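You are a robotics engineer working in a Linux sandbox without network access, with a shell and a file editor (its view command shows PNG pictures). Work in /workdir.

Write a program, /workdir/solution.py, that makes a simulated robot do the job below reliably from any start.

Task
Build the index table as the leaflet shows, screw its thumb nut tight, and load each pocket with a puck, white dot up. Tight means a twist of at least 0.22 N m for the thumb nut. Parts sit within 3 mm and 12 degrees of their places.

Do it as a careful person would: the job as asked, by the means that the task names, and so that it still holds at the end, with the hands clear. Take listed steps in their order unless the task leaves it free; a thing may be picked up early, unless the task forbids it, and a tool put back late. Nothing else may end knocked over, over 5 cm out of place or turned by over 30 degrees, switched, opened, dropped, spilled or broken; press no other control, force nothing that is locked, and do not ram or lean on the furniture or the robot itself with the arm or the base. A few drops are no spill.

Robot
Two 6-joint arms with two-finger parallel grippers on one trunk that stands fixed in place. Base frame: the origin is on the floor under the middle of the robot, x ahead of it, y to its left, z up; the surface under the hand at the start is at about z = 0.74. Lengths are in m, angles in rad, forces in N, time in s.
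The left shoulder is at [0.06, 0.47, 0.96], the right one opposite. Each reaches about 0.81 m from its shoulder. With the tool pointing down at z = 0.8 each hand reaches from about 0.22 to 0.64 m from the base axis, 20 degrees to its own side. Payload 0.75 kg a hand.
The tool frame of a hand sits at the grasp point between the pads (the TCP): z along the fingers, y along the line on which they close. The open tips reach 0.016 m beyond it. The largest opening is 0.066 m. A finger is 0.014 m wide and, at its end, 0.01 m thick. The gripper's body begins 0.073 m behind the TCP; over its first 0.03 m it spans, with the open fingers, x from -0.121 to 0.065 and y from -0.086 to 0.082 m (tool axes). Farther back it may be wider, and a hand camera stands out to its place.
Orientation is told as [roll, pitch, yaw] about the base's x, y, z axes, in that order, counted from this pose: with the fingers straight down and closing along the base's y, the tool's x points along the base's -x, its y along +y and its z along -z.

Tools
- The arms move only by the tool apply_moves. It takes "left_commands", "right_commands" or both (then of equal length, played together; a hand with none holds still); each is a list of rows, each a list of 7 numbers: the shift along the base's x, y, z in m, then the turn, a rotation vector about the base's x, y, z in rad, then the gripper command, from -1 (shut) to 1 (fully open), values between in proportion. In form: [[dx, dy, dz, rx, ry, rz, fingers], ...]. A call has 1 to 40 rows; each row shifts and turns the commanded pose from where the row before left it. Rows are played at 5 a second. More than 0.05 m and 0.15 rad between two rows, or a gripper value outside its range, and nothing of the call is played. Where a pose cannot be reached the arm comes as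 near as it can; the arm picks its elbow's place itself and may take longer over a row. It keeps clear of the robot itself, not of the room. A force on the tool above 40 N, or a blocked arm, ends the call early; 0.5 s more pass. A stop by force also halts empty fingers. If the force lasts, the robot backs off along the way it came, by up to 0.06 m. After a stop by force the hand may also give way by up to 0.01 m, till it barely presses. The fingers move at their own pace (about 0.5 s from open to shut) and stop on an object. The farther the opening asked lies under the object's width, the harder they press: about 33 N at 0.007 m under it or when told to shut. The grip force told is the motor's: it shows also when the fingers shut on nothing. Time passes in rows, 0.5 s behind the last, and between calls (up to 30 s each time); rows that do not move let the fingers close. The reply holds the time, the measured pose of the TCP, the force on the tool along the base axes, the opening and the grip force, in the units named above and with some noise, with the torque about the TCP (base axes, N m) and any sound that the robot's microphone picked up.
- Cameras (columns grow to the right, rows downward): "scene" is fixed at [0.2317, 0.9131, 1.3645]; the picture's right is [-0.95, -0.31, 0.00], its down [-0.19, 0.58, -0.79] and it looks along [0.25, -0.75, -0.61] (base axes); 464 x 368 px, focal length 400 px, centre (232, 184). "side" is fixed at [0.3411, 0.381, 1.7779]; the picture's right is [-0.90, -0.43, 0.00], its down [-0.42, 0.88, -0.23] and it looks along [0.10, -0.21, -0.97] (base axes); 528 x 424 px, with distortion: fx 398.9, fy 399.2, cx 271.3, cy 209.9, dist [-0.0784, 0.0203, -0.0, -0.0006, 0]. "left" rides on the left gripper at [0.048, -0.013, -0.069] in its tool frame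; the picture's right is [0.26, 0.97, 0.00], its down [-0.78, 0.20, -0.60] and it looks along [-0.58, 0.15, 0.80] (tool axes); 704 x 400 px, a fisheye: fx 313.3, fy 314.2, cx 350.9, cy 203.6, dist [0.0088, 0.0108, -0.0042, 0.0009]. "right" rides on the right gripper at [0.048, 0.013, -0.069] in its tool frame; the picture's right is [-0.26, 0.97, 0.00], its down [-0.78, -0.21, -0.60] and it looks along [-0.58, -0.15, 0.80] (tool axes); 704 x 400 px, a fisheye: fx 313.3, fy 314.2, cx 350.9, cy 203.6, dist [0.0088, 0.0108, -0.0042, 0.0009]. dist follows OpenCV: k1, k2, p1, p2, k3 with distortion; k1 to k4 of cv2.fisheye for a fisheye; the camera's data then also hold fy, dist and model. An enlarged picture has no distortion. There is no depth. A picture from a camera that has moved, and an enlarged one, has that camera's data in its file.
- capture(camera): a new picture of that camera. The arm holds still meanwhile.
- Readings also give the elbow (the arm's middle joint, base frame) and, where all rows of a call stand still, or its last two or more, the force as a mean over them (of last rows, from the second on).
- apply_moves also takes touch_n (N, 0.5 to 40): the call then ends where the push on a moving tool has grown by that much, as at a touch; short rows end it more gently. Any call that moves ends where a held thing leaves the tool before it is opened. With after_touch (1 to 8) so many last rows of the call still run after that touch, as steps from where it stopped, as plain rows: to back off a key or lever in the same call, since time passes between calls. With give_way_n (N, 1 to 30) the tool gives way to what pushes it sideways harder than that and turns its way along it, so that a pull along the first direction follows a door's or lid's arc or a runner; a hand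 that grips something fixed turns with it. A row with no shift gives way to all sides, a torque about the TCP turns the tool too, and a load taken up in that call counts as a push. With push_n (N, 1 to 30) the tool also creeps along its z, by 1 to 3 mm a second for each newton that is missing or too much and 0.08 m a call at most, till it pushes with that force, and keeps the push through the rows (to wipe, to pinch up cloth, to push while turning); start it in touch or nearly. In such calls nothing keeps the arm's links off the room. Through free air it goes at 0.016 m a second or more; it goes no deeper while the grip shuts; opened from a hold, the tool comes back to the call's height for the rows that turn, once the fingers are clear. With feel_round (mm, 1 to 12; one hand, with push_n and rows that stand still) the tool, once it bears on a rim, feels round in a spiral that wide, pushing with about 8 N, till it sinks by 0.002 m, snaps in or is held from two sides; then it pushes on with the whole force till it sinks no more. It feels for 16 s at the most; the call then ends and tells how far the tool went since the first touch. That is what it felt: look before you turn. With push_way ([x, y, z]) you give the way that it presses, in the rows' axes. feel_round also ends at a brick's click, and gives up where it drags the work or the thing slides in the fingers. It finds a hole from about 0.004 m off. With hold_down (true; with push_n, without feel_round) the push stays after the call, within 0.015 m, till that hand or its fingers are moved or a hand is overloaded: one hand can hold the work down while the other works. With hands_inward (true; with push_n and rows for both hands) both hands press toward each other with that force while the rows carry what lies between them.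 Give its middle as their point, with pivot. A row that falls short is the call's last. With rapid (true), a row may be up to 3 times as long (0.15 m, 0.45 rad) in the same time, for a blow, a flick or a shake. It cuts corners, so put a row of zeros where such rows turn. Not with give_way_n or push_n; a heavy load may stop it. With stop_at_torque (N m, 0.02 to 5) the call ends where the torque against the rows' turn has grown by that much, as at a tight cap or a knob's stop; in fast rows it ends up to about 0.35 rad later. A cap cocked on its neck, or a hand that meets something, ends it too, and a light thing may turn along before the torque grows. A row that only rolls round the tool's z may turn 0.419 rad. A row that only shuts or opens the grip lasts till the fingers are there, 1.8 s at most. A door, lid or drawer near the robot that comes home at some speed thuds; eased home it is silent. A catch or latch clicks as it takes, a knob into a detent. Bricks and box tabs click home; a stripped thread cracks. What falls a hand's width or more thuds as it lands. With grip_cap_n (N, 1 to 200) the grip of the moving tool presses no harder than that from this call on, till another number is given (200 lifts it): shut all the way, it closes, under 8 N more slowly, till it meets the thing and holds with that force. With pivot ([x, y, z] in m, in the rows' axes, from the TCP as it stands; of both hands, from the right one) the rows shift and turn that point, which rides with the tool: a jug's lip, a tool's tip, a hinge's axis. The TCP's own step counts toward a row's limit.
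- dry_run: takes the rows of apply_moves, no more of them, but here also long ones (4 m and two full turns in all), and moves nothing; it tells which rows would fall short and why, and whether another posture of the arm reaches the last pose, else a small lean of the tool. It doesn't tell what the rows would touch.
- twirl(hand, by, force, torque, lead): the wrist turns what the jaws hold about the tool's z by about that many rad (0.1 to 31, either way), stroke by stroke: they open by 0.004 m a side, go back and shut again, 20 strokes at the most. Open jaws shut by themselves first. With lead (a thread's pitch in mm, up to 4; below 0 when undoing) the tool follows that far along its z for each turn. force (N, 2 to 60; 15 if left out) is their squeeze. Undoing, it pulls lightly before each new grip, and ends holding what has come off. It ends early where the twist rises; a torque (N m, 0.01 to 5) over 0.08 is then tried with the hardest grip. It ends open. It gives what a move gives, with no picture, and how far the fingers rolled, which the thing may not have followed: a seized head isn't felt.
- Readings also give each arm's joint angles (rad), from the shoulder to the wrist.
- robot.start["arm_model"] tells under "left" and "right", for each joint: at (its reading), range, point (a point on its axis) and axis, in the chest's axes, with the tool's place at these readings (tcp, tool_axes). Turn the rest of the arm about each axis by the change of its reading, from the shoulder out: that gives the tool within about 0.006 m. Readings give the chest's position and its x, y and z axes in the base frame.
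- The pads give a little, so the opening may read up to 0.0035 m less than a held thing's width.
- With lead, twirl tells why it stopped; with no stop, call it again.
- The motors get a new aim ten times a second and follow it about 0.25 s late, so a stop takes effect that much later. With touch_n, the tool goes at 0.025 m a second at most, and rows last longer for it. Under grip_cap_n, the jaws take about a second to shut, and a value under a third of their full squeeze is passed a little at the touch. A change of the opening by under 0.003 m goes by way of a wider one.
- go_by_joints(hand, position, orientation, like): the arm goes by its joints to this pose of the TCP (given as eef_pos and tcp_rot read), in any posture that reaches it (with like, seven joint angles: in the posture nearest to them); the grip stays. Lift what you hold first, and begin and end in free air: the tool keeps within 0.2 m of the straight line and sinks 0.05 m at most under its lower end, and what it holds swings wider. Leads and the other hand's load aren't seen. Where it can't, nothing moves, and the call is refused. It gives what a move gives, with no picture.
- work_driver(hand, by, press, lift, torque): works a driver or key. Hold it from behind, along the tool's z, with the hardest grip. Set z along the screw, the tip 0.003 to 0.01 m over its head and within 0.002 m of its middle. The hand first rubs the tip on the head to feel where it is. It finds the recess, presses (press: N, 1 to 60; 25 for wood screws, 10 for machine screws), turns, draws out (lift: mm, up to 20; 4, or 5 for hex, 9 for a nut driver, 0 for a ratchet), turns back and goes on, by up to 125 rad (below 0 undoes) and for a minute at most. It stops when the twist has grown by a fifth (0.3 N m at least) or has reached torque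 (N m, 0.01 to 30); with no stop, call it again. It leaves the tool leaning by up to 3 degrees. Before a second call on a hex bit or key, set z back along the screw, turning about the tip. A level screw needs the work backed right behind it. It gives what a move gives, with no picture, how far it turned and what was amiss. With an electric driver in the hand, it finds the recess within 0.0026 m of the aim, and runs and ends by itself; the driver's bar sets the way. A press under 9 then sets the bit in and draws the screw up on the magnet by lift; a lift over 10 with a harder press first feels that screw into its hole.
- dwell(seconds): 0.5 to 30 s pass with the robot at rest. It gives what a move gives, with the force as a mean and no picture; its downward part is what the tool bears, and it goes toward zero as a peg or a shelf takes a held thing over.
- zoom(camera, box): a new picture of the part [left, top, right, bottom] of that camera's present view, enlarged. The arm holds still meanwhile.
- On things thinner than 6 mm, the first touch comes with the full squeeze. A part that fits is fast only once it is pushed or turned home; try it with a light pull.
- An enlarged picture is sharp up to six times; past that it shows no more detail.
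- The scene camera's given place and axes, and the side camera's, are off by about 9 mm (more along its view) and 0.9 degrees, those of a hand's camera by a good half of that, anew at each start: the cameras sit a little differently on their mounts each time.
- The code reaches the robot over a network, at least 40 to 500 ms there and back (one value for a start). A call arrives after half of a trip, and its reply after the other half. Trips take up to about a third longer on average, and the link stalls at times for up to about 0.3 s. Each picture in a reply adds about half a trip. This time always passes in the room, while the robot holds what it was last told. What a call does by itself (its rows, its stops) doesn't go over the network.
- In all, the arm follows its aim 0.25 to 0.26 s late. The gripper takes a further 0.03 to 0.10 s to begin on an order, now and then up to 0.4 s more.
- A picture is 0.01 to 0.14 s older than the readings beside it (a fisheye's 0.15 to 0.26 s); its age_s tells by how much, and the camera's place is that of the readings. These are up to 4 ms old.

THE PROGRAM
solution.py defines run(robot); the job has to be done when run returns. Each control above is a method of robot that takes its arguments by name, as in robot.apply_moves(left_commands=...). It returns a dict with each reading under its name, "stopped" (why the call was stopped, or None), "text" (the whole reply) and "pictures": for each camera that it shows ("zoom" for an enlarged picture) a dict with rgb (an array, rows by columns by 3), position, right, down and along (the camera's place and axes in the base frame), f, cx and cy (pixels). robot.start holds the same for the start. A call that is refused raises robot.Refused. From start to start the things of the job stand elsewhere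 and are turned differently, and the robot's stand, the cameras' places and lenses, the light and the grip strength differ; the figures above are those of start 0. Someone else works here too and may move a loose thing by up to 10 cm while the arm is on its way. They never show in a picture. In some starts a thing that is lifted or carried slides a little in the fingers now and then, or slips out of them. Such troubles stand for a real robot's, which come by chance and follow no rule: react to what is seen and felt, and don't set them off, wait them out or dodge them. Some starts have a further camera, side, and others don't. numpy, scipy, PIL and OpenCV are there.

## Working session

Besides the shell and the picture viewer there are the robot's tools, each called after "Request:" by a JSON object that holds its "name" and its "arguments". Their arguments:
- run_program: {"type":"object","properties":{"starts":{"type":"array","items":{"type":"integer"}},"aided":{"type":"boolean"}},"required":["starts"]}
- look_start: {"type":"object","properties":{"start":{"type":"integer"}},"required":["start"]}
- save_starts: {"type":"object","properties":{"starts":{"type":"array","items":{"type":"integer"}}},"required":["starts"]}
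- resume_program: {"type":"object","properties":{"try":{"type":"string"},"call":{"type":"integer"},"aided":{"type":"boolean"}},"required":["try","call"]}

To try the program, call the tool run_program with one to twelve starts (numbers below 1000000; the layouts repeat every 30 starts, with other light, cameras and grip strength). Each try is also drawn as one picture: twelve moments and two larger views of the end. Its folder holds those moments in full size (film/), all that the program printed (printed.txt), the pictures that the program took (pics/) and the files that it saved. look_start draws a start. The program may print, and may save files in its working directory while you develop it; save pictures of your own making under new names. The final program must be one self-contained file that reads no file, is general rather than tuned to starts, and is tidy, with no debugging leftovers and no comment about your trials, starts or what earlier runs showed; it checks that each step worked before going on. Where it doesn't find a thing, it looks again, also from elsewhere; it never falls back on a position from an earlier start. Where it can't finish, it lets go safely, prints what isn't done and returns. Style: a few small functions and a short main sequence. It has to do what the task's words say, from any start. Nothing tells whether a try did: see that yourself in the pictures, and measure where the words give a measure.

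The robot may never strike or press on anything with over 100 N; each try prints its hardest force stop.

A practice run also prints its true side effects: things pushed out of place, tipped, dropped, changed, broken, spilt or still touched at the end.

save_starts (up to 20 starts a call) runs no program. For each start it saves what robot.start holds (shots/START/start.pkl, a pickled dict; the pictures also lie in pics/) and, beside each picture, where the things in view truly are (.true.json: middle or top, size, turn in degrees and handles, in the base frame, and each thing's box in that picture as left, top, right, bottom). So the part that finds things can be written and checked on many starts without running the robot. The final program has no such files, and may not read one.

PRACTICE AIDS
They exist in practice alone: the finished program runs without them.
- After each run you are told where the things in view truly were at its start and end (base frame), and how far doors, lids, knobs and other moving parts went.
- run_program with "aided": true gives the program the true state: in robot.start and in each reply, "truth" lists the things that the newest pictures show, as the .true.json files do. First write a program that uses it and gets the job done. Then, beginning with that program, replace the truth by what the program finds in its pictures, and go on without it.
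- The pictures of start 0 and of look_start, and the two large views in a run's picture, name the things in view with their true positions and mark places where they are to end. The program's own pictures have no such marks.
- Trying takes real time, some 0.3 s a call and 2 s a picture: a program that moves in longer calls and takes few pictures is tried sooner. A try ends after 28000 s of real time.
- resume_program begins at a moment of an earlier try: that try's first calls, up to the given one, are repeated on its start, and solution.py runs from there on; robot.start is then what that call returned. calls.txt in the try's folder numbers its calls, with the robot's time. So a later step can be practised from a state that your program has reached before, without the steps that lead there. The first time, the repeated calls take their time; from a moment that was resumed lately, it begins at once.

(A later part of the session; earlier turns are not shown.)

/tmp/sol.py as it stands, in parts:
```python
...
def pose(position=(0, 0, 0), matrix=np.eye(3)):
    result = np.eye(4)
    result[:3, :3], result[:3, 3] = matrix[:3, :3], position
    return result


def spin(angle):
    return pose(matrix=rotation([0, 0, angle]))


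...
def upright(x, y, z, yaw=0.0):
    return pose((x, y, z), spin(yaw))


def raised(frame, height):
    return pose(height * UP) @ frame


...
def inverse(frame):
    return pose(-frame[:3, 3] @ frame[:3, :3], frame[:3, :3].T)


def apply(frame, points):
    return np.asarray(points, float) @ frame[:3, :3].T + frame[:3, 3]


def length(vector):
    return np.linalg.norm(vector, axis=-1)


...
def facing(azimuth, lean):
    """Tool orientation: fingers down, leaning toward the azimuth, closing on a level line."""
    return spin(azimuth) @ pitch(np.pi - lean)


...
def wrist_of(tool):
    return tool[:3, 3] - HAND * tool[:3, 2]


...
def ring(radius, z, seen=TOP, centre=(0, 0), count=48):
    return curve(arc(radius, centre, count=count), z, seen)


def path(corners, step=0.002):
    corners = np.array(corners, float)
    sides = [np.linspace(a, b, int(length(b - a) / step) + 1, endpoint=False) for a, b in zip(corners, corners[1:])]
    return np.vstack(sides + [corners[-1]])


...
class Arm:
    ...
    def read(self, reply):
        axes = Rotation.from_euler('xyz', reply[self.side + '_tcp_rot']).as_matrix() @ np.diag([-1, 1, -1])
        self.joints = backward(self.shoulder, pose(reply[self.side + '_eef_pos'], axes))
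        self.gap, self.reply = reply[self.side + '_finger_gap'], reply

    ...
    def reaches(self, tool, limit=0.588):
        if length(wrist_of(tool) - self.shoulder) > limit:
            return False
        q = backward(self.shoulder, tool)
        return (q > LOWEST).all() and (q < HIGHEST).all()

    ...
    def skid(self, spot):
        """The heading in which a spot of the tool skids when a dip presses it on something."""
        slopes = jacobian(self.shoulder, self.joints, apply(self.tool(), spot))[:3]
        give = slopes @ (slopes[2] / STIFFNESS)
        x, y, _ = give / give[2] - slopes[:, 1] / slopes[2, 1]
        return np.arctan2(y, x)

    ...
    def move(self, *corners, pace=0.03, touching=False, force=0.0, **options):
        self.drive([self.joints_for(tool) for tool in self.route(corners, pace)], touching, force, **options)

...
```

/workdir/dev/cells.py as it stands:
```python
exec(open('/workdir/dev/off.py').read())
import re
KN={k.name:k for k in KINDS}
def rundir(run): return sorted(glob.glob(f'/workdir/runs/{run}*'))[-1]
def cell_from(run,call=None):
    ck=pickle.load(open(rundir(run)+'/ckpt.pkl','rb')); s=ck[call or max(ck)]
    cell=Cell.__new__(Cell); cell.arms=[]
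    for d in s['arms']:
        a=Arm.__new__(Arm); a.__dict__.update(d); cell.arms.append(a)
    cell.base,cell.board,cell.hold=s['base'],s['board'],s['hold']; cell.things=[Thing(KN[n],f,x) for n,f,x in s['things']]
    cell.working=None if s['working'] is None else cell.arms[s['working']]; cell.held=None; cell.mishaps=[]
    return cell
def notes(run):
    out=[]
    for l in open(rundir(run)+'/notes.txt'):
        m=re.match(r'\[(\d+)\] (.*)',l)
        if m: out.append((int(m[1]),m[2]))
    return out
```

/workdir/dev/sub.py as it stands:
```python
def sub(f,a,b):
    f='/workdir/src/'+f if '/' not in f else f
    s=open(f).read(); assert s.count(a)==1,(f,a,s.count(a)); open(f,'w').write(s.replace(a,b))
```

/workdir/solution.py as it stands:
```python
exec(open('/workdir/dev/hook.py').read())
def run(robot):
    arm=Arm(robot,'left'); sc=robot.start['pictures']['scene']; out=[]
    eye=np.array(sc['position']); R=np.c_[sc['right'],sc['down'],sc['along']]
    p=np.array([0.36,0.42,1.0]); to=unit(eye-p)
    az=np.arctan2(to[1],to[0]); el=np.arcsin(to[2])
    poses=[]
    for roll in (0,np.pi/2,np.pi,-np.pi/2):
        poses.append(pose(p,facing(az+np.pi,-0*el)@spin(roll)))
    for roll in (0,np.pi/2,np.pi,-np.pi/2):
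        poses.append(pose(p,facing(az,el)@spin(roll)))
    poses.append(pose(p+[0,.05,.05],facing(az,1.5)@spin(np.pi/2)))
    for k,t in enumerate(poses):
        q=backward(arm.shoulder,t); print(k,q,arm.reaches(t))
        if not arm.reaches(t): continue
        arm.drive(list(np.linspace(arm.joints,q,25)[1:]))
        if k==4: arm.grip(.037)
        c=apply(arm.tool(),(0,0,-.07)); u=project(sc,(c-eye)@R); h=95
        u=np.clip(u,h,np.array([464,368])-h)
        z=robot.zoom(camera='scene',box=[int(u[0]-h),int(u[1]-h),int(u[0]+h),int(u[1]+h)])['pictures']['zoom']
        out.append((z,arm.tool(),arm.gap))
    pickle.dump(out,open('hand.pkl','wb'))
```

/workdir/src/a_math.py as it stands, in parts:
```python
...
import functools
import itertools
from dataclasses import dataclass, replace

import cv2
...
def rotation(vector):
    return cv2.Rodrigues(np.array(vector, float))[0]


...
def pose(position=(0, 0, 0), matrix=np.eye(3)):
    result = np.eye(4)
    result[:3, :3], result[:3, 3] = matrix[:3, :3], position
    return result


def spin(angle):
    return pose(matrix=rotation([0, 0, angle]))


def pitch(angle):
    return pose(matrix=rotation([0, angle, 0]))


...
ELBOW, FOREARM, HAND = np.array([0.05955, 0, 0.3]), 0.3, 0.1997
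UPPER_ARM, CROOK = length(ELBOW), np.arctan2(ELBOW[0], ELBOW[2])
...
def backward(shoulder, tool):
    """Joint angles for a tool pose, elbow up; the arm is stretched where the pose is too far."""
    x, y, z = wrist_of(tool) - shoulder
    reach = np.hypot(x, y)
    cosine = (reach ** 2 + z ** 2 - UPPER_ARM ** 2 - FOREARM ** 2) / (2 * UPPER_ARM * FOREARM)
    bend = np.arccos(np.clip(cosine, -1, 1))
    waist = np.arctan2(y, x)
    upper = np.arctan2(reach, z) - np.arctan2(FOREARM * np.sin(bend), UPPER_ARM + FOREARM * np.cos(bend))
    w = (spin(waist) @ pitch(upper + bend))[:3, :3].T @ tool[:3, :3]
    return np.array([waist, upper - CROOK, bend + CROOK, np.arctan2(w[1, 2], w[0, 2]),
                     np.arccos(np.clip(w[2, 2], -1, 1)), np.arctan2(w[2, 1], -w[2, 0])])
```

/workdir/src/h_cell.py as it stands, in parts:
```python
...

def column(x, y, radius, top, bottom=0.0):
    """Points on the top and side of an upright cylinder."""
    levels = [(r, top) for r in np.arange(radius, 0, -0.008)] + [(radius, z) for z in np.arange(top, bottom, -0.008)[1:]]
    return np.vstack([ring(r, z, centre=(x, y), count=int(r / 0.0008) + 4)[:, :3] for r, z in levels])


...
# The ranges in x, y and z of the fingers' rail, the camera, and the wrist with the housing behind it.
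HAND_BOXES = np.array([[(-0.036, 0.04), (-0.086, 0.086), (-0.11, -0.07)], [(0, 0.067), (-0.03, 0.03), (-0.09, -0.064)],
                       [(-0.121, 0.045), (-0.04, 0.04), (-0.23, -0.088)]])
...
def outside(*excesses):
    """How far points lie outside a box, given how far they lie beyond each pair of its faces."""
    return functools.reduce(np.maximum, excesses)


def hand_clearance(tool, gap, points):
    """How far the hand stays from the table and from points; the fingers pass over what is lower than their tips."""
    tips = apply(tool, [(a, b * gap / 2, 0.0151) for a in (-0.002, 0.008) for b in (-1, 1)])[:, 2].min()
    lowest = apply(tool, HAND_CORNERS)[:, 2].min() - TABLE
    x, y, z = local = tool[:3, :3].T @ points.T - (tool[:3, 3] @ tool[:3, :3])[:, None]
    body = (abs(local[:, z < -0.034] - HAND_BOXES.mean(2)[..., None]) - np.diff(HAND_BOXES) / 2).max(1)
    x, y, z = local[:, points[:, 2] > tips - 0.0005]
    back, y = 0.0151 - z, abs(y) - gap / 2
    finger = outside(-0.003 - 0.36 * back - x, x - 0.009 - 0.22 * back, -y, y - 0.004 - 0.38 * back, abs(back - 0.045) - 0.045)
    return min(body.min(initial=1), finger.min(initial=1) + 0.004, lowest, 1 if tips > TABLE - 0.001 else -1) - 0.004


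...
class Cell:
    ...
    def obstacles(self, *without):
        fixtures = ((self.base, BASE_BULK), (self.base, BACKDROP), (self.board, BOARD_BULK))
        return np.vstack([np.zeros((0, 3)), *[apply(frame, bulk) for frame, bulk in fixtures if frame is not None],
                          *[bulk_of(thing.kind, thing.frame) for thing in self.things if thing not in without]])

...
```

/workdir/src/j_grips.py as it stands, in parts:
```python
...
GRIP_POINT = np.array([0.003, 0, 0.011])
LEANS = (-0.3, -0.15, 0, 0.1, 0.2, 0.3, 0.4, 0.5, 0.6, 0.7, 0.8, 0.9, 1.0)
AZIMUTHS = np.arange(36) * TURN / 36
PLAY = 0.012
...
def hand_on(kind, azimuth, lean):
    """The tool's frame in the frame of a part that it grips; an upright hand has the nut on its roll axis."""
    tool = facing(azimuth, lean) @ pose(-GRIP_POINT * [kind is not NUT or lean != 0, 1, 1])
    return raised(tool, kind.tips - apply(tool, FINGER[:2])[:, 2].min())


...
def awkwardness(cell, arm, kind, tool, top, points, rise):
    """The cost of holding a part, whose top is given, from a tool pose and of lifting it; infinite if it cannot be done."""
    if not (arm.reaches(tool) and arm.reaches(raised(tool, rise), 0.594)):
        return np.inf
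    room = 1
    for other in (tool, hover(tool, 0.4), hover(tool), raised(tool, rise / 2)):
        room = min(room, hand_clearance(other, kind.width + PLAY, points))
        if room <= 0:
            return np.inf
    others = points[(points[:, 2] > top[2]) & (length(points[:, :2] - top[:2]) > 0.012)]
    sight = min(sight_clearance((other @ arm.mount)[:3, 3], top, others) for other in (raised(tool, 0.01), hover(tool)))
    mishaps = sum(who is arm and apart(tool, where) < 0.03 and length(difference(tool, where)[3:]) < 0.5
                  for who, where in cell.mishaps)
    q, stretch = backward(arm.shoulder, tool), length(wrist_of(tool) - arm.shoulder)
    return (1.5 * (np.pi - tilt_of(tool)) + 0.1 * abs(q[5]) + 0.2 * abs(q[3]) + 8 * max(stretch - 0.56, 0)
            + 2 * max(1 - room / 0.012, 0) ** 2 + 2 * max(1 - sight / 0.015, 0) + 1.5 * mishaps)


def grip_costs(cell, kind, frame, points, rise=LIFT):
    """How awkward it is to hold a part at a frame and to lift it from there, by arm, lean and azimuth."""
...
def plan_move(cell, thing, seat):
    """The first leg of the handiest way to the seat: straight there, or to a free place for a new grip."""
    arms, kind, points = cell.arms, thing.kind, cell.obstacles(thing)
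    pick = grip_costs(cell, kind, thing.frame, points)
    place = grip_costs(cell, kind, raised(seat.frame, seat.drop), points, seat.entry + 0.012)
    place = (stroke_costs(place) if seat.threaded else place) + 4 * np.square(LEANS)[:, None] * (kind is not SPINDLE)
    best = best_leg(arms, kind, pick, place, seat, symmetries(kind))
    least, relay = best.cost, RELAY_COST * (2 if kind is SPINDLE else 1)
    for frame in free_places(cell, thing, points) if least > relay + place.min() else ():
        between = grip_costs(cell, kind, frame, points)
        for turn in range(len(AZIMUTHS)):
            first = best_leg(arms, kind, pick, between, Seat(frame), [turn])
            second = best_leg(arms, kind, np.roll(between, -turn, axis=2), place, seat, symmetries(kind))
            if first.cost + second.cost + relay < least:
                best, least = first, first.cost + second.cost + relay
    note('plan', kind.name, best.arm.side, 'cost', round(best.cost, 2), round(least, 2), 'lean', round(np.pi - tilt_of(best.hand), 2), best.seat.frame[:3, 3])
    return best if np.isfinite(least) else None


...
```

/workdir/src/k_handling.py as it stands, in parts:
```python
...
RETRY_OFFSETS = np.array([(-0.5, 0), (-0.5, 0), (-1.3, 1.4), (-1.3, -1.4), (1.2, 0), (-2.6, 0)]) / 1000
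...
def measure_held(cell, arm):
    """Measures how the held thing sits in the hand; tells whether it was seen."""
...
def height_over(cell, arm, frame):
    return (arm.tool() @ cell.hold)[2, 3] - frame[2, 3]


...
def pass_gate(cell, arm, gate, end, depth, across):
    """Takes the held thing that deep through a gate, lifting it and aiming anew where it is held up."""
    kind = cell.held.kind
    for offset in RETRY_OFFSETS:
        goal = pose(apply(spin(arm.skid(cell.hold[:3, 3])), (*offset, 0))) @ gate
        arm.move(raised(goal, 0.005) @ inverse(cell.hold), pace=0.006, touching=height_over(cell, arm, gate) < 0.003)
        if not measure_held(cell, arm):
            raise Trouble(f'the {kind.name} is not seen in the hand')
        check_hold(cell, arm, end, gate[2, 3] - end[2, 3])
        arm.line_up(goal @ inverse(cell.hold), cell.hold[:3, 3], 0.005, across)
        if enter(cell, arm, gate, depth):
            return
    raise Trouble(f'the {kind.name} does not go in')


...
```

```bash
cd /workdir && cat > /tmp/p.py <<'E'
exec(open('/workdir/dev/cells.py').read())
cell=cell_from('025_start5')
th=cell.all(CROSS)[0]
th.frame=cell.base@upright(.052,.119,0); pts=cell.obstacles(th)
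def detail(tool,gap,points):
    x,y,z=local=tool[:3,:3].T@points.T-(tool[:3,3]@tool[:3,:3])[:,None]
    body=(abs(local-HAND_BOXES.mean(2)[...,None])-np.diff(HAND_BOXES)/2).max(1)
    tips = apply(tool, [(a, b * gap / 2, 0.0151) for a in (-0.002, 0.008) for b in (-1, 1)])[:, 2].min()
    back,y=.0151-z,abs(y)-gap/2
    finger = outside(-0.003 - 0.36 * back - x, x - 0.009 - 0.22 * back, -y, y - 0.004 - 0.38 * back, abs(back - 0.045) - 0.045)+(points[:,2]<tips-.0005)
    return [(round(b.min()*1e3,1),(apply(inverse(cell.base),points[b.argmin()])*1e3).round().tolist()) for b in [*body,finger]]
arm=cell.arms[0]
for lean in (.7,.75,.8,.85,.9):
    for az in np.arange(.35,1.3,.087):
        tool=th.frame@hand_on(CROSS,az,lean)
        if arm.reaches(tool,.595):
            print(lean,round(az,2),round(length(wrist_of(tool)-arm.shoulder),3),*[f'{a} {b}' for a,b in detail(tool,CROSS.width+PLAY,pts)])
E
python3 /tmp/p.py
```

```text
0.75 0.7 0.585 -0.9 [47.0, 4.0, 65.0] 5.1 [-9.0, 22.0, 37.0] 15.4 [11.0, 13.0, 40.0] -6.3 [49.0, 78.0, 36.0]
0.75 0.78 0.583 -7.4 [47.0, 4.0, 65.0] 0.5 [0.0, 24.0, 37.0] 17.2 [9.0, 22.0, 37.0] -7.5 [53.0, 78.0, 38.0]
0.75 0.87 0.582 -5.3 [53.0, 4.0, 65.0] -1.4 [4.0, 23.0, 37.0] 16.6 [29.0, 6.0, 40.0] -7.0 [57.0, 78.0, 38.0]
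0.75 0.96 0.583 -0.8 [53.0, 4.0, 65.0] -1.7 [13.0, 20.0, 37.0] 15.8 [29.0, 13.0, 40.0] -6.6 [57.0, 78.0, 38.0]
0.75 1.05 0.585 3.2 [53.0, 4.0, 65.0] -0.4 [13.0, 20.0, 37.0] 13.2 [45.0, 1.0, 65.0] -5.6 [61.0, 78.0, 37.0]
0.8 0.61 0.582 5.3 [29.0, 6.0, 40.0] 7.7 [-19.0, 49.0, 13.0] 14.2 [-1.0, 15.0, 40.0] -5.7 [46.0, 78.0, 34.0]
0.8 0.7 0.578 -0.9 [47.0, 4.0, 65.0] 3.9 [-16.0, 18.0, 37.0] 12.5 [7.0, 15.0, 40.0] -7.3 [49.0, 78.0, 36.0]
0.8 0.78 0.576 -7.9 [47.0, 4.0, 65.0] -2.3 [-4.0, 23.0, 37.0] 13.8 [15.0, 11.0, 40.0] -7.6 [53.0, 78.0, 38.0]
0.8 0.87 0.575 -10.0 [53.0, 4.0, 65.0] -5.0 [4.0, 23.0, 37.0] 14.1 [16.0, 18.0, 37.0] -8.2 [53.0, 78.0, 38.0]
0.8 0.96 0.576 -5.8 [53.0, 4.0, 65.0] -5.6 [13.0, 20.0, 37.0] 11.6 [29.0, 13.0, 40.0] -8.5 [57.0, 78.0, 38.0]
0.8 1.05 0.578 -2.0 [53.0, 4.0, 65.0] -4.8 [13.0, 20.0, 37.0] 11.7 [36.0, 13.0, 40.0] -7.5 [61.0, 78.0, 37.0]
0.8 1.13 0.581 1.3 [53.0, 4.0, 65.0] -8.9 [29.0, 20.0, 40.0] 3.9 [45.0, 1.0, 65.0] -6.2 [61.0, 78.0, 37.0]
0.85 0.52 0.581 3.0 [17.0, 7.0, 40.0] 4.2 [-33.0, 70.0, 13.0] 13.1 [-13.0, 20.0, 37.0] -3.4 [44.0, 78.0, 30.0]
0.85 0.61 0.576 3.3 [29.0, 6.0, 40.0] 4.2 [-19.0, 49.0, 13.0] 10.2 [-4.0, 23.0, 37.0] -6.0 [46.0, 78.0, 34.0]
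0.85 0.7 0.572 -0.9 [47.0, 4.0, 65.0] 3.9 [-16.0, 18.0, 37.0] 10.0 [3.0, 16.0, 40.0] -7.4 [49.0, 78.0, 36.0]
0.85 0.78 0.57 -7.9 [47.0, 4.0, 65.0] -4.4 [-9.0, 22.0, 37.0] 9.7 [11.0, 13.0, 40.0] -8.5 [49.0, 78.0, 36.0]
0.85 0.87 0.569 -14.0 [50.0, 5.0, 65.0] -8.3 [0.0, 24.0, 37.0] 10.2 [19.0, 14.0, 37.0] -8.5 [53.0, 78.0, 38.0]
0.85 0.96 0.569 -10.8 [53.0, 4.0, 65.0] -9.9 [9.0, 22.0, 37.0] 8.7 [29.0, 13.0, 40.0] -9.1 [57.0, 78.0, 38.0]
0.85 1.05 0.571 -7.2 [53.0, 4.0, 65.0] -9.1 [13.0, 20.0, 37.0] 8.8 [43.0, 6.0, 40.0] -9.3 [61.0, 78.0, 37.0]
0.85 1.13 0.575 -4.1 [53.0, 4.0, 65.0] -8.9 [29.0, 20.0, 40.0] 3.9 [45.0, 1.0, 65.0] -6.9 [64.0, 78.0, 35.0]
0.85 1.22 0.58 -1.5 [53.0, 4.0, 65.0] -12.5 [32.0, 22.0, 40.0] -4.9 [47.0, 4.0, 65.0] -5.7 [64.0, 78.0, 35.0]
0.9 0.52 0.576 -0.6 [15.0, 11.0, 40.0] 0.9 [-33.0, 70.0, 13.0] 13.1 [-13.0, 20.0, 37.0] -3.5 [44.0, 78.0, 30.0]
0.9 0.61 0.571 -0.5 [29.0, 0.0, 40.0] 0.8 [-19.0, 49.0, 13.0] 7.8 [-4.0, 23.0, 37.0] -6.1 [46.0, 78.0, 34.0]
0.9 0.7 0.567 -0.9 [47.0, 4.0, 65.0] 0.7 [-12.0, 42.0, 13.0] 7.5 [3.0, 16.0, 40.0] -7.9 [46.0, 78.0, 34.0]
0.9 0.78 0.564 -7.9 [47.0, 4.0, 65.0] -3.9 [-9.0, 22.0, 29.0] 5.9 [11.0, 13.0, 40.0] -8.5 [49.0, 78.0, 36.0]
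0.9 0.87 0.563 -15.6 [47.0, 4.0, 65.0] -7.0 [0.0, 24.0, 29.0] 6.5 [21.0, 11.0, 37.0] -8.5 [53.0, 78.0, 38.0]
0.9 0.96 0.564 -15.9 [53.0, 4.0, 65.0] -8.3 [9.0, 22.0, 29.0] 5.9 [29.0, 6.0, 40.0] -9.1 [57.0, 78.0, 38.0]
0.9 1.05 0.566 -12.5 [53.0, 4.0, 65.0] -7.7 [13.0, 20.0, 29.0] 4.5 [29.0, 13.0, 40.0] -9.7 [61.0, 78.0, 37.0]
0.9 1.13 0.569 -9.6 [53.0, 4.0, 65.0] -8.9 [29.0, 20.0, 40.0] 3.9 [45.0, 1.0, 65.0] -8.8 [64.0, 78.0, 35.0]
0.9 1.22 0.575 -7.0 [53.0, 4.0, 65.0] -11.5 [29.0, 19.0, 33.0] -5.7 [45.0, 1.0, 65.0] -7.1 [64.0, 78.0, 35.0]
```

```bash
cd /workdir && cat > /tmp/e.py <<'E'
import sys; sys.path.insert(0,'/workdir/dev')
from sub import sub
sub('j_grips.py','0.6, 0.7, 0.8, 0.9, 1.0)','0.6, 0.7, 0.78, 0.85, 0.92, 1.0)')
sub('j_grips.py','''    """The tool's frame in the frame of a part that it grips; an upright hand has the nut on its roll axis."""
    tool = facing(azimuth, lean) @ pose(-GRIP_POINT * [kind is not NUT or lean != 0, 1, 1])
    return raised(tool, kind.tips - apply(tool, FINGER[:2])[:, 2].min())
''','''    """The tool's frame in the frame of a part that it grips.

    An upright hand has the nut on its roll axis. A hand that leans far grips higher, to clear what lies under it.
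    """
    tool = facing(azimuth, lean) @ pose(-GRIP_POINT * [kind is not NUT or lean != 0, 1, 1])
    tips = kind.tips + (lean > 0.75) * min(0.005, 0.45 * (kind.height - kind.tips))
    return raised(tool, tips - apply(tool, FINGER[:2])[:, 2].min())
''')
sub('j_grips.py','''        if room <= 0:
''','''        if room < -0.003:
''')
sub('j_grips.py','''+ 2 * max(1 - room / 0.012, 0) ** 2 + 2 *''','''+ 2 * max(1 - room / 0.012, 0) ** 2 + 6 * (room < 0) + 2 *''')
sub('j_grips.py','''RELAY_COST * (2 if kind is SPINDLE else 1)''','''RELAY_COST * (3 if kind is SPINDLE else 1)''')
E
python3 /tmp/e.py && cat > /tmp/p.py <<'E'
exec(open('/workdir/dev/cells.py').read())
cell=cell_from('025_start5')
th=cell.all(CROSS)[0]
for dx,dy,yaw in [(0,0,0),(0,0,.04),(0,0,.08),(0,0,.13),(0,.004,0),(0,-.003,0),(0.004,0,0),(-0.004,0,0),(0.004,.004,0.08)]:
  th.frame=cell.base@upright(.052+dx,.119+dy,0,yaw)
  pts=cell.obstacles(th); c=grip_costs(cell,CROSS,th.frame,pts)
  print([(a,LEANS[n],k,round(c[a,n,k],2),round(hand_clearance(th.frame@hand_on(CROSS,AZIMUTHS[k],LEANS[n]),CROSS.width+PLAY,pts)*1e3,1)) for a,n,k in np.argwhere(np.isfinite(c)).tolist()])
E
python3 /tmp/p.py | sed 's/np.float64//g'
```

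```text
[(0, 0.85, 3, (10.25), (-1.6)), (0, 0.92, 3, (10.65), (-2.3))]
[(0, 0.85, 3, (10.78), (-3.0))]
[(0, 0.78, 3, (10.48), (-2.5))]
[(0, 0.92, 2, (10.4), (-1.6))]
[(0, 0.78, 4, (10.13), (-1.8)), (0, 0.78, 6, (10.39), (-2.4)), (0, 0.92, 3, (10.36), (-1.5))]
[]
[]
[(0, 0.78, 4, (10.37), (-2.5)), (0, 0.85, 3, (3.4), (0.9)), (0, 0.92, 3, (10.45), (-1.8))]
[(0, 0.78, 5, (9.73), (-0.9))]
```

```bash
cd /workdir && cat > /tmp/e.py <<'E'
import sys; sys.path.insert(0,'/workdir/dev')
from sub import sub
sub('j_grips.py','''        if room < -0.003:
''','''        if room < -0.005:
''')
sub('j_grips.py','''+ 2 * max(1 - room / 0.012, 0) ** 2 + 6 * (room < 0) + 2 *''','''+ 2 * max(1 - room / 0.012, 0) ** 2 + (room < 0) * (5 - 500 * room) + 2 *''')
sub('k_handling.py','''    for offset in RETRY_OFFSETS:
        goal = pose(apply(spin(arm.skid(cell.hold[:3, 3])), (*offset, 0))) @ gate
        arm.move(raised(goal, 0.005) @ inverse(cell.hold), pace=0.006, touching=height_over(cell, arm, gate) < 0.003)
        if not measure_held(cell, arm):
''','''    for attempt, offset in enumerate(RETRY_OFFSETS):
        goal = pose(apply(spin(arm.skid(cell.hold[:3, 3])), (*offset, 0))) @ gate
        arm.move(raised(goal, 0.005) @ inverse(cell.hold), pace=0.006, touching=height_over(cell, arm, gate) < 0.003)
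        if not measure_held(cell, arm) and attempt > 1:
''')
E
python3 /tmp/e.py; python3 /tmp/p.py | sed 's/np.float64//g'; grep -n "hand_clearance" src/*.py; cat runs/025_start5/notes.txt | tail -32
```

```text
[(0, 0.78, 4, (12.85), (-4.9)), (0, 0.78, 6, (12.72), (-4.4)), (0, 0.85, 3, (10.05), (-1.6)), (0, 0.92, 3, (10.79), (-2.3))]
[(0, 0.85, 3, (11.28), (-3.0)), (0, 0.92, 3, (11.6), (-3.2))]
[(0, 0.78, 3, (10.75), (-2.5)), (0, 0.78, 5, (12.75), (-4.9)), (0, 0.85, 3, (11.31), (-3.1)), (0, 0.92, 3, (12.96), (-4.7))]
[(0, 0.78, 3, (11.87), (-3.8)), (0, 0.78, 5, (12.16), (-4.1)), (0, 0.85, 3, (12.62), (-4.5)), (0, 0.92, 2, (10.19), (-1.6)), (0, 0.92, 3, (12.92), (-4.7))]
[(0, 0.78, 4, (10.03), (-1.8)), (0, 0.78, 6, (10.6), (-2.4)), (0, 0.85, 4, (11.93), (-3.8)), (0, 0.92, 3, (10.11), (-1.5)), (0, 0.92, 4, (12.28), (-4.0))]
[(0, 0.85, 3, (12.0), (-3.8)), (0, 0.92, 3, (12.28), (-3.9))]
[(0, 0.85, 3, (11.36), (-3.0)), (0, 0.92, 3, (13.15), (-4.8))]
[(0, 0.78, 4, (10.61), (-2.5)), (0, 0.78, 6, (12.87), (-4.9)), (0, 0.85, 3, (3.4), (0.9)), (0, 0.85, 4, (11.36), (-3.2)), (0, 0.92, 3, (10.35), (-1.8)), (0, 0.92, 4, (13.0), (-4.8))]
[(0, 0.78, 5, (9.18), (-0.9)), (0, 0.85, 3, (11.56), (-3.3)), (0, 0.92, 3, (11.9), (-3.5))]
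src/h_cell.py:39:def hand_clearance(tool, gap, points):
src/h_cell.py:98:        return min(hand_clearance(tool, arm.gap, points), load)
src/h_cell.py:126:        if tool is None or hand_clearance(tool, OPEN, self.obstacles()) < 0.01:
src/i_survey.py:92:            if tool is not None and hand_clearance(tool, OPEN, points) > 0.02:
src/j_grips.py:56:        room = min(room, hand_clearance(other, kind.width + PLAY, points))
src/k_handling.py:126:    if not arm.reaches(raised(tool, rise), 0.602) or hand_clearance(tool, arm.gap, cell.obstacles(cell.held)) < -0.004:
src/l_nut.py:28:        if not arm.reaches(tool, 0.594) or hand_clearance(tool, NUT.width + PLAY, points) < 0:
[127] inspect thumb nut 0.29 [0.5195 -0.0798 0.7315] 0.0
[127] == checkpoint surveyed real 1125 s cpu 150 s sim 309 s
[127] room drive crank 0.0 0.02 0.003 0.0
[127] room geneva cross inf inf -0.003 0.03
[127] room index disc 0.01 0.01 0.0026 0.0
[127] room clamp washer 0.0 0.0 0.0149 0.0
[130] measure clamp washer 0.78 [1.5 2.4 1.2 7.0 -0.6 0.3]
[133] pick clamp washer [0.3 0.8 0.5 1.7 -4.2 0.1]
[136] held clamp washer [0.80 0.80 0.80 0.80] [-0.8 -0.1 -0.5 8.7 9.6 -0.0] gap 0.0324
[138] held clamp washer [0.84 0.84 0.84 0.84] [-0.0 -0.1 -0.0 9.7 -1.8 0.0] gap 0.0324
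[139]   sink 1.5 [-0.1 -0.8 -0.6 -0.9 4.4 6.5] [2.40 2.20 0.00]
[143] measure clamp washer 0.86 [-0.6 -0.1 -0.7 8.9 -14.7 -0.1]
[143] room thumb nut 0.01 0.01 0.0049 0.0
[143] room work puck 0.01 0.01 0.0009 0.0
[143] room work puck 0.01 0.12 0.0016 0.0
[143] room work puck 0.0 0.07 0.0046 0.0
[143] room work puck 0.0 0.0 0.0021 0.0
[143] == checkpoint room real 1322 s cpu 202 s sim 364 s
[143] plan ball bearing right cost 2.38 2.38 lean 0.6 [0.5003 0.0654 0.7700]
[146] measure ball bearing 0.76 [-0.4 -0.7 0.3 -0.2 3.8 0.3]
[152] pick ball bearing [-0.8 0.5 0.6 4.4 1.9 2.8]
[155] held ball bearing [0.73 0.73 0.73 0.73] [-0.6 -0.0 -0.0 9.1 8.2 -0.0] gap 0.0334
[158] held ball bearing [0.76 0.76 0.76 0.76] [-0.2 -0.0 0.0 8.7 2.1 -0.0] gap 0.0334
[161]   lined up [0.1 -0.3 0.0 -7.2 -8.2 -4.7] -1.7
[162]   dip 0.006 [-0.3 -0.5 -1.7 1.9 7.9 7.4] [3.00 2.50 2.30]
[163]   dip 0.01 [-0.9 -1.4 -3.2 -3.4 10.7 8.1] [-5.50 -5.10 1.40]
[164]   sink 1.5 [-0.9 -1.7 -1.5 -4.3 2.2 4.8] [-9.50 -10.80 2.60]
[168] measure ball bearing 0.71 [-1.6 -2.4 -1.3 -4.6 6.2 0.1]
[168] plan ball bearing left cost inf inf lean 0.3 [0.5003 0.0654 0.7700]
NOT DONE there is no grip for the ball bearing ['ball bearing', 'spindle', 'drive crank', 'geneva cross', 'spacer sleeve', 'index disc', 'clamp washer', 'thumb nut', 'work puck', 'work puck', 'work puck', 'work puck']
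FINISHED False
[172] == checkpoint end real 1535 s cpu 219 s sim 456 s
```

```bash
cd /workdir && (python3 dev/drysim.py 5 13 0 > /tmp/d1.txt 2>&1 & python3 dev/drysim.py 7 14 10 > /tmp/d2.txt 2>&1; wait); cat /tmp/d1.txt /tmp/d2.txt
```

```text
5 aside:geneva cross aside:clamp washer bearing:r0.2(0.9) bearing:l0.1(0.7) spindle:r0.6(2.4) crank:r0.5(3.7) cross:r0.0(0.0) cross:l0.4(1.9) sleeve:r0.3(1.1) sleeve:l0.2(0.8) disc:l0.2(0.9) washer:l0.2(0.9) nut:l0.3(2.9) stroke:l0.4(2.0) puck:l0.4(4.8) puck:r0.4(2.0) puck:l0.0(0.1) puck:l0.0(0.2) strokes 17 143s
13 aside:clamp washer aside:thumb nut bearing:l0.0(0.1) spindle:r0.9(3.6) crank:r0.1(0.9) crank:l0.0(0.3) cross:l0.0(1.3) sleeve:l0.3(1.9) disc:l0.0(0.1) washer:l0.0(0.1) nut:l0.1(0.8) stroke:l0.0(0.3) puck:l0.3(1.5) puck:l0.0(0.0) puck:l0.0(0.1) puck:l0.0(0.0) strokes 7 127s
0 bearing:l0.3(1.6) spindle:r0.5(1.8) spindle:l0.0(0.1) crank:r0.0(0.3) crank:l0.0(0.5) cross:l0.3(1.7) sleeve:l0.1(0.5) disc:l0.0(0.1) washer:r0.0(0.3) washer:l0.0(0.1) nut:l0.2(2.1) stroke:l0.0(0.4) puck:l0.1(1.0) puck:l0.1(0.6) puck:l0.0(0.0) puck:l0.0(0.1) strokes 7 98s
7 bearing:l0.2(2.8) spindle:r0.7(2.7) crank:r0.8(3.2) crank:l0.0(0.5) cross:r0.0(0.1) cross:l0.4(2.0) sleeve:l0.0(0.0) disc:l0.0(0.1) washer:r0.2(0.8) washer:l0.2(1.0) nut:l0.5(3.6) stroke:l0.0(0.3) puck:l0.1(0.6) puck:l0.0(0.1) puck:l0.0(0.1) puck:l0.0(0.2) strokes 7 141s
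14 aside:work puck bearing:l0.0(0.1) spindle:r0.9(3.7) spindle:l0.0(0.1) crank:r0.5(2.0) crank:l0.2(1.1) cross:l0.4(2.1) sleeve:l0.0(0.6) disc:l0.0(0.1) washer:r0.4(1.5) washer:l0.0(0.0) nut:l0.0(0.3) stroke:l0.0(0.3) puck:l0.0(0.1) puck:l0.0(0.0) puck:l0.0(0.1) puck:l0.0(0.1) strokes 7 112s
10 bearing:l0.3(1.9) spindle:r0.9(3.6) crank:l0.1(1.1) cross:l0.0(1.1) sleeve:l0.0(0.0) disc:l0.0(0.0) washer:r0.5(1.7) washer:l0.0(0.0) nut:l0.0(0.4) stroke:l0.0(0.3) puck:l0.4(2.4) puck:l0.0(0.0) puck:l0.0(0.2) puck:l0.0(0.0) strokes 7 132s
```

```bash
cd /workdir && python3 -m cProfile -s tottime dev/drysim.py 6 2>&1 | head -30
```

```text
6 bearing:l0.0(0.4) spindle:l0.4(1.8) crank:l0.0(0.7) cross:l0.0(1.2) sleeve:l0.0(0.0) disc:l0.0(0.0) washer:l0.0(0.0) nut:l0.0(0.5) stroke:l0.0(0.3) puck:l0.4(2.3) puck:l0.4(2.5) puck:l0.0(0.1) puck:l0.0(0.1) strokes 7 123s
         19421777 function calls (19402364 primitive calls) in 125.042 seconds

   Ordered by: internal time

   ncalls  tottime  percall  cumtime  percall filename:lineno(function)
    92982   29.294    0.000   53.759    0.001 h_cell.py:39(hand_clearance)
  1015118   17.313    0.000   17.313    0.000 {method 'reduce' of 'numpy.ufunc' objects}
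    78964    6.886    0.000   18.166    0.000 a_math.py:143(backward)
    52976    5.214    0.000   95.708    0.002 j_grips.py:50(awkwardness)
    94907    5.003    0.000    6.882    0.000 _index_tricks_impl.py:344(__getitem__)
   241438    4.600    0.000    4.600    0.000 {Rodrigues}
    43074    4.062    0.000    7.627    0.000 h_cell.py:57(sight_clearance)
   218620    3.788    0.000    4.517    0.000 a_math.py:75(apply)
   226566    3.204    0.000    7.262    0.000 _linalg.py:2623(norm)
   530460    3.162    0.000    4.281    0.000 _twodim_base_impl.py:176(eye)
   529745    3.108    0.000    7.382    0.000 a_math.py:39(pose)
   139992    2.743    0.000    3.056    0.000 _function_base_impl.py:1391(diff)
   183446    1.884    0.000    1.884    0.000 _methods.py:98(_clip)
    92987    1.589    0.000    3.598    0.000 _methods.py:117(_mean)
    47010    1.554    0.000    9.133    0.000 b_shapes.py:8(curve)
   171501    1.550    0.000    3.856    0.000 a_math.py:57(raised)
   369239    1.454    0.000    1.454    0.000 {built-in method builtins.abs}
  1170913    1.284    0.000    1.284    0.000 {built-in method numpy.array}
    46989    1.209    0.000    4.842    0.000 b_shapes.py:16(arc)
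   181044    1.143    0.000    1.143    0.000 a_math.py:139(wrist_of)
    47460    1.135    0.000    1.706    0.000 function_base.py:26(linspace)
    94239    1.058    0.000    1.058    0.000 {built-in method _functools.reduce}
   183446    0.954    0.000    4.222    0.000 fromnumeric.py:2241(clip)
    79810    0.884    0.000   15.570    0.000 e_arm.py:43(reaches)
```

```bash
cd /workdir && cat > /tmp/e.py <<'E'
import sys; sys.path.insert(0,'/workdir/dev')
from sub import sub
sub('h_cell.py','''    x, y, z = local = tool[:3, :3].T @ points.T - (tool[:3, 3] @ tool[:3, :3])[:, None]
    body = (abs(local[:, z < -0.034] - HAND_BOXES.mean(2)[..., None]) - np.diff(HAND_BOXES) / 2).max(1)
    x, y, z = local[:, points[:, 2] > tips - 0.0005]
''','''    x, y, z = local = tool[:3, :3].T @ points.T - (tool[:3, 3] @ tool[:3, :3])[:, None]
    near = (x > -0.15) & (x < 0.1) & (abs(y) < 0.115)
    behind = local.compress(near & (z < -0.035), 1)
    body = np.maximum(HAND_BOXES[..., :1] - behind, behind - HAND_BOXES[..., 1:]).max(1)
    x, y, z = local.compress(near & (points[:, 2] > tips - 0.0005), 1)
''')
sub('h_cell.py','(-0.09, -0.064)','(-0.09, -0.066)')
sub('h_cell.py','''    return min(body.min(initial=1), finger.min(initial=1) + 0.004,''','''    return min(body.min(initial=0.03), finger.min(initial=1) + 0.004,''')
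sub('a_math.py','''    result = np.eye(4)
    result[:3, :3], result[:3, 3] = matrix[:3, :3], position
''','''    result = np.zeros((4, 4))
    result[:3, :3], result[:3, 3], result[3, 3] = matrix[:3, :3], position, 1
''')
sub('a_math.py','''    return pose(matrix=rotation([0, 0, angle]))
''','''    c, s = math.cos(angle), math.sin(angle)
    return np.array([[c, -s, 0, 0], [s, c, 0, 0], [0, 0, 1, 0], [0, 0, 0, 1]])
''')
sub('a_math.py','''    return pose(matrix=rotation([0, angle, 0]))
''','''    c, s = math.cos(angle), math.sin(angle)
    return np.array([[c, 0, s, 0], [0, 1, 0, 0], [-s, 0, c, 0], [0, 0, 0, 1]])
''')
sub('a_math.py','''import itertools
''','''import itertools
import math
''')
sub('a_math.py','''    reach = np.hypot(x, y)
    cosine = (reach ** 2 + z ** 2 - UPPER_ARM ** 2 - FOREARM ** 2) / (2 * UPPER_ARM * FOREARM)
    bend = np.arccos(np.clip(cosine, -1, 1))
    waist = np.arctan2(y, x)
    upper = np.arctan2(reach, z) - np.arctan2(FOREARM * np.sin(bend), UPPER_ARM + FOREARM * np.cos(bend))
    w = (spin(waist) @ pitch(upper + bend))[:3, :3].T @ tool[:3, :3]
    return np.array([waist, upper - CROOK, bend + CROOK, np.arctan2(w[1, 2], w[0, 2]),
                     np.arccos(np.clip(w[2, 2], -1, 1)), np.arctan2(w[2, 1], -w[2, 0])])
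''','''    reach, waist = math.hypot(x, y), math.atan2(y, x)
    bend = math.acos(min((reach ** 2 + z ** 2 - UPPER_ARM ** 2 - FOREARM ** 2) / (2 * UPPER_ARM * FOREARM), 1))
    upper = math.atan2(reach, z) - math.atan2(FOREARM * math.sin(bend), UPPER_ARM + FOREARM * math.cos(bend))
    w = (spin(waist) @ pitch(upper + bend)).T @ tool
    return np.array([waist, upper - CROOK, bend + CROOK, math.atan2(w[1, 2], w[0, 2]),
                     math.atan2(math.hypot(w[0, 2], w[1, 2]), w[2, 2]), math.atan2(w[2, 1], -w[2, 0])])
''')
sub('h_cell.py','''def column(x, y, radius, top, bottom=0.0):
    """Points on the top and side of an upright cylinder."""
    levels = [(r, top) for r in np.arange(radius, 0, -0.008)] + [(radius, z) for z in np.arange(top, bottom, -0.008)[1:]]
    return np.vstack([ring(r, z, centre=(x, y), count=int(r / 0.0008) + 4)[:, :3] for r, z in levels])
''','''def column(x, y, radius, top, bottom=0.0):
    """Points on the top and side of an upright cylinder."""
    levels = [(r, top) for r in np.arange(radius, 0, -0.008)] + [(radius, z) for z in np.arange(top, bottom, -0.008)[1:]]
    return np.vstack([np.insert(arc(r, (x, y), count=int(r / 0.0008) + 4)[1:], 2, z, 1) for r, z in levels])
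''')
E
python3 /tmp/e.py; python3 -m cProfile -s tottime dev/drysim.py 6 2>&1 | head -16
```

```text
6 bearing:l0.0(0.4) spindle:l0.4(1.8) crank:l0.0(0.7) cross:l0.0(0.7) sleeve:l0.0(0.0) disc:l0.0(0.0) washer:l0.0(0.0) nut:l0.0(0.5) stroke:l0.0(0.3) puck:l0.4(2.3) puck:l0.4(2.5) puck:l0.0(0.1) puck:l0.0(0.1) strokes 7 69s
         13383148 function calls (13363745 primitive calls) in 71.122 seconds

   Ordered by: internal time

   ncalls  tottime  percall  cumtime  percall filename:lineno(function)
    93074   14.962    0.000   25.012    0.000 h_cell.py:39(hand_clearance)
   875889    7.688    0.000    7.688    0.000 {method 'reduce' of 'numpy.ufunc' objects}
    52976    4.793    0.000   53.679    0.001 j_grips.py:50(awkwardness)
    43132    3.913    0.000    7.364    0.000 h_cell.py:59(sight_clearance)
   218804    3.258    0.000    3.878    0.000 a_math.py:78(apply)
    78993    2.813    0.000    5.738    0.000 a_math.py:146(backward)
   179743    2.365    0.000    5.764    0.000 _linalg.py:2623(norm)
   607732    1.896    0.000    1.896    0.000 {built-in method numpy.array}
   186148    1.731    0.000    1.731    0.000 {method 'compress' of 'numpy.ndarray' objects}
   290914    1.554    0.000    1.866    0.000 a_math.py:40(pose)
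```

```bash
cd /workdir && cp /tmp/sol_whole.py solution.py && cat solution.py && cp -r src /tmp/src_027
```

```text
exec(open('/workdir/dev/hook.py').read())
def run(robot): whole(robot)
```

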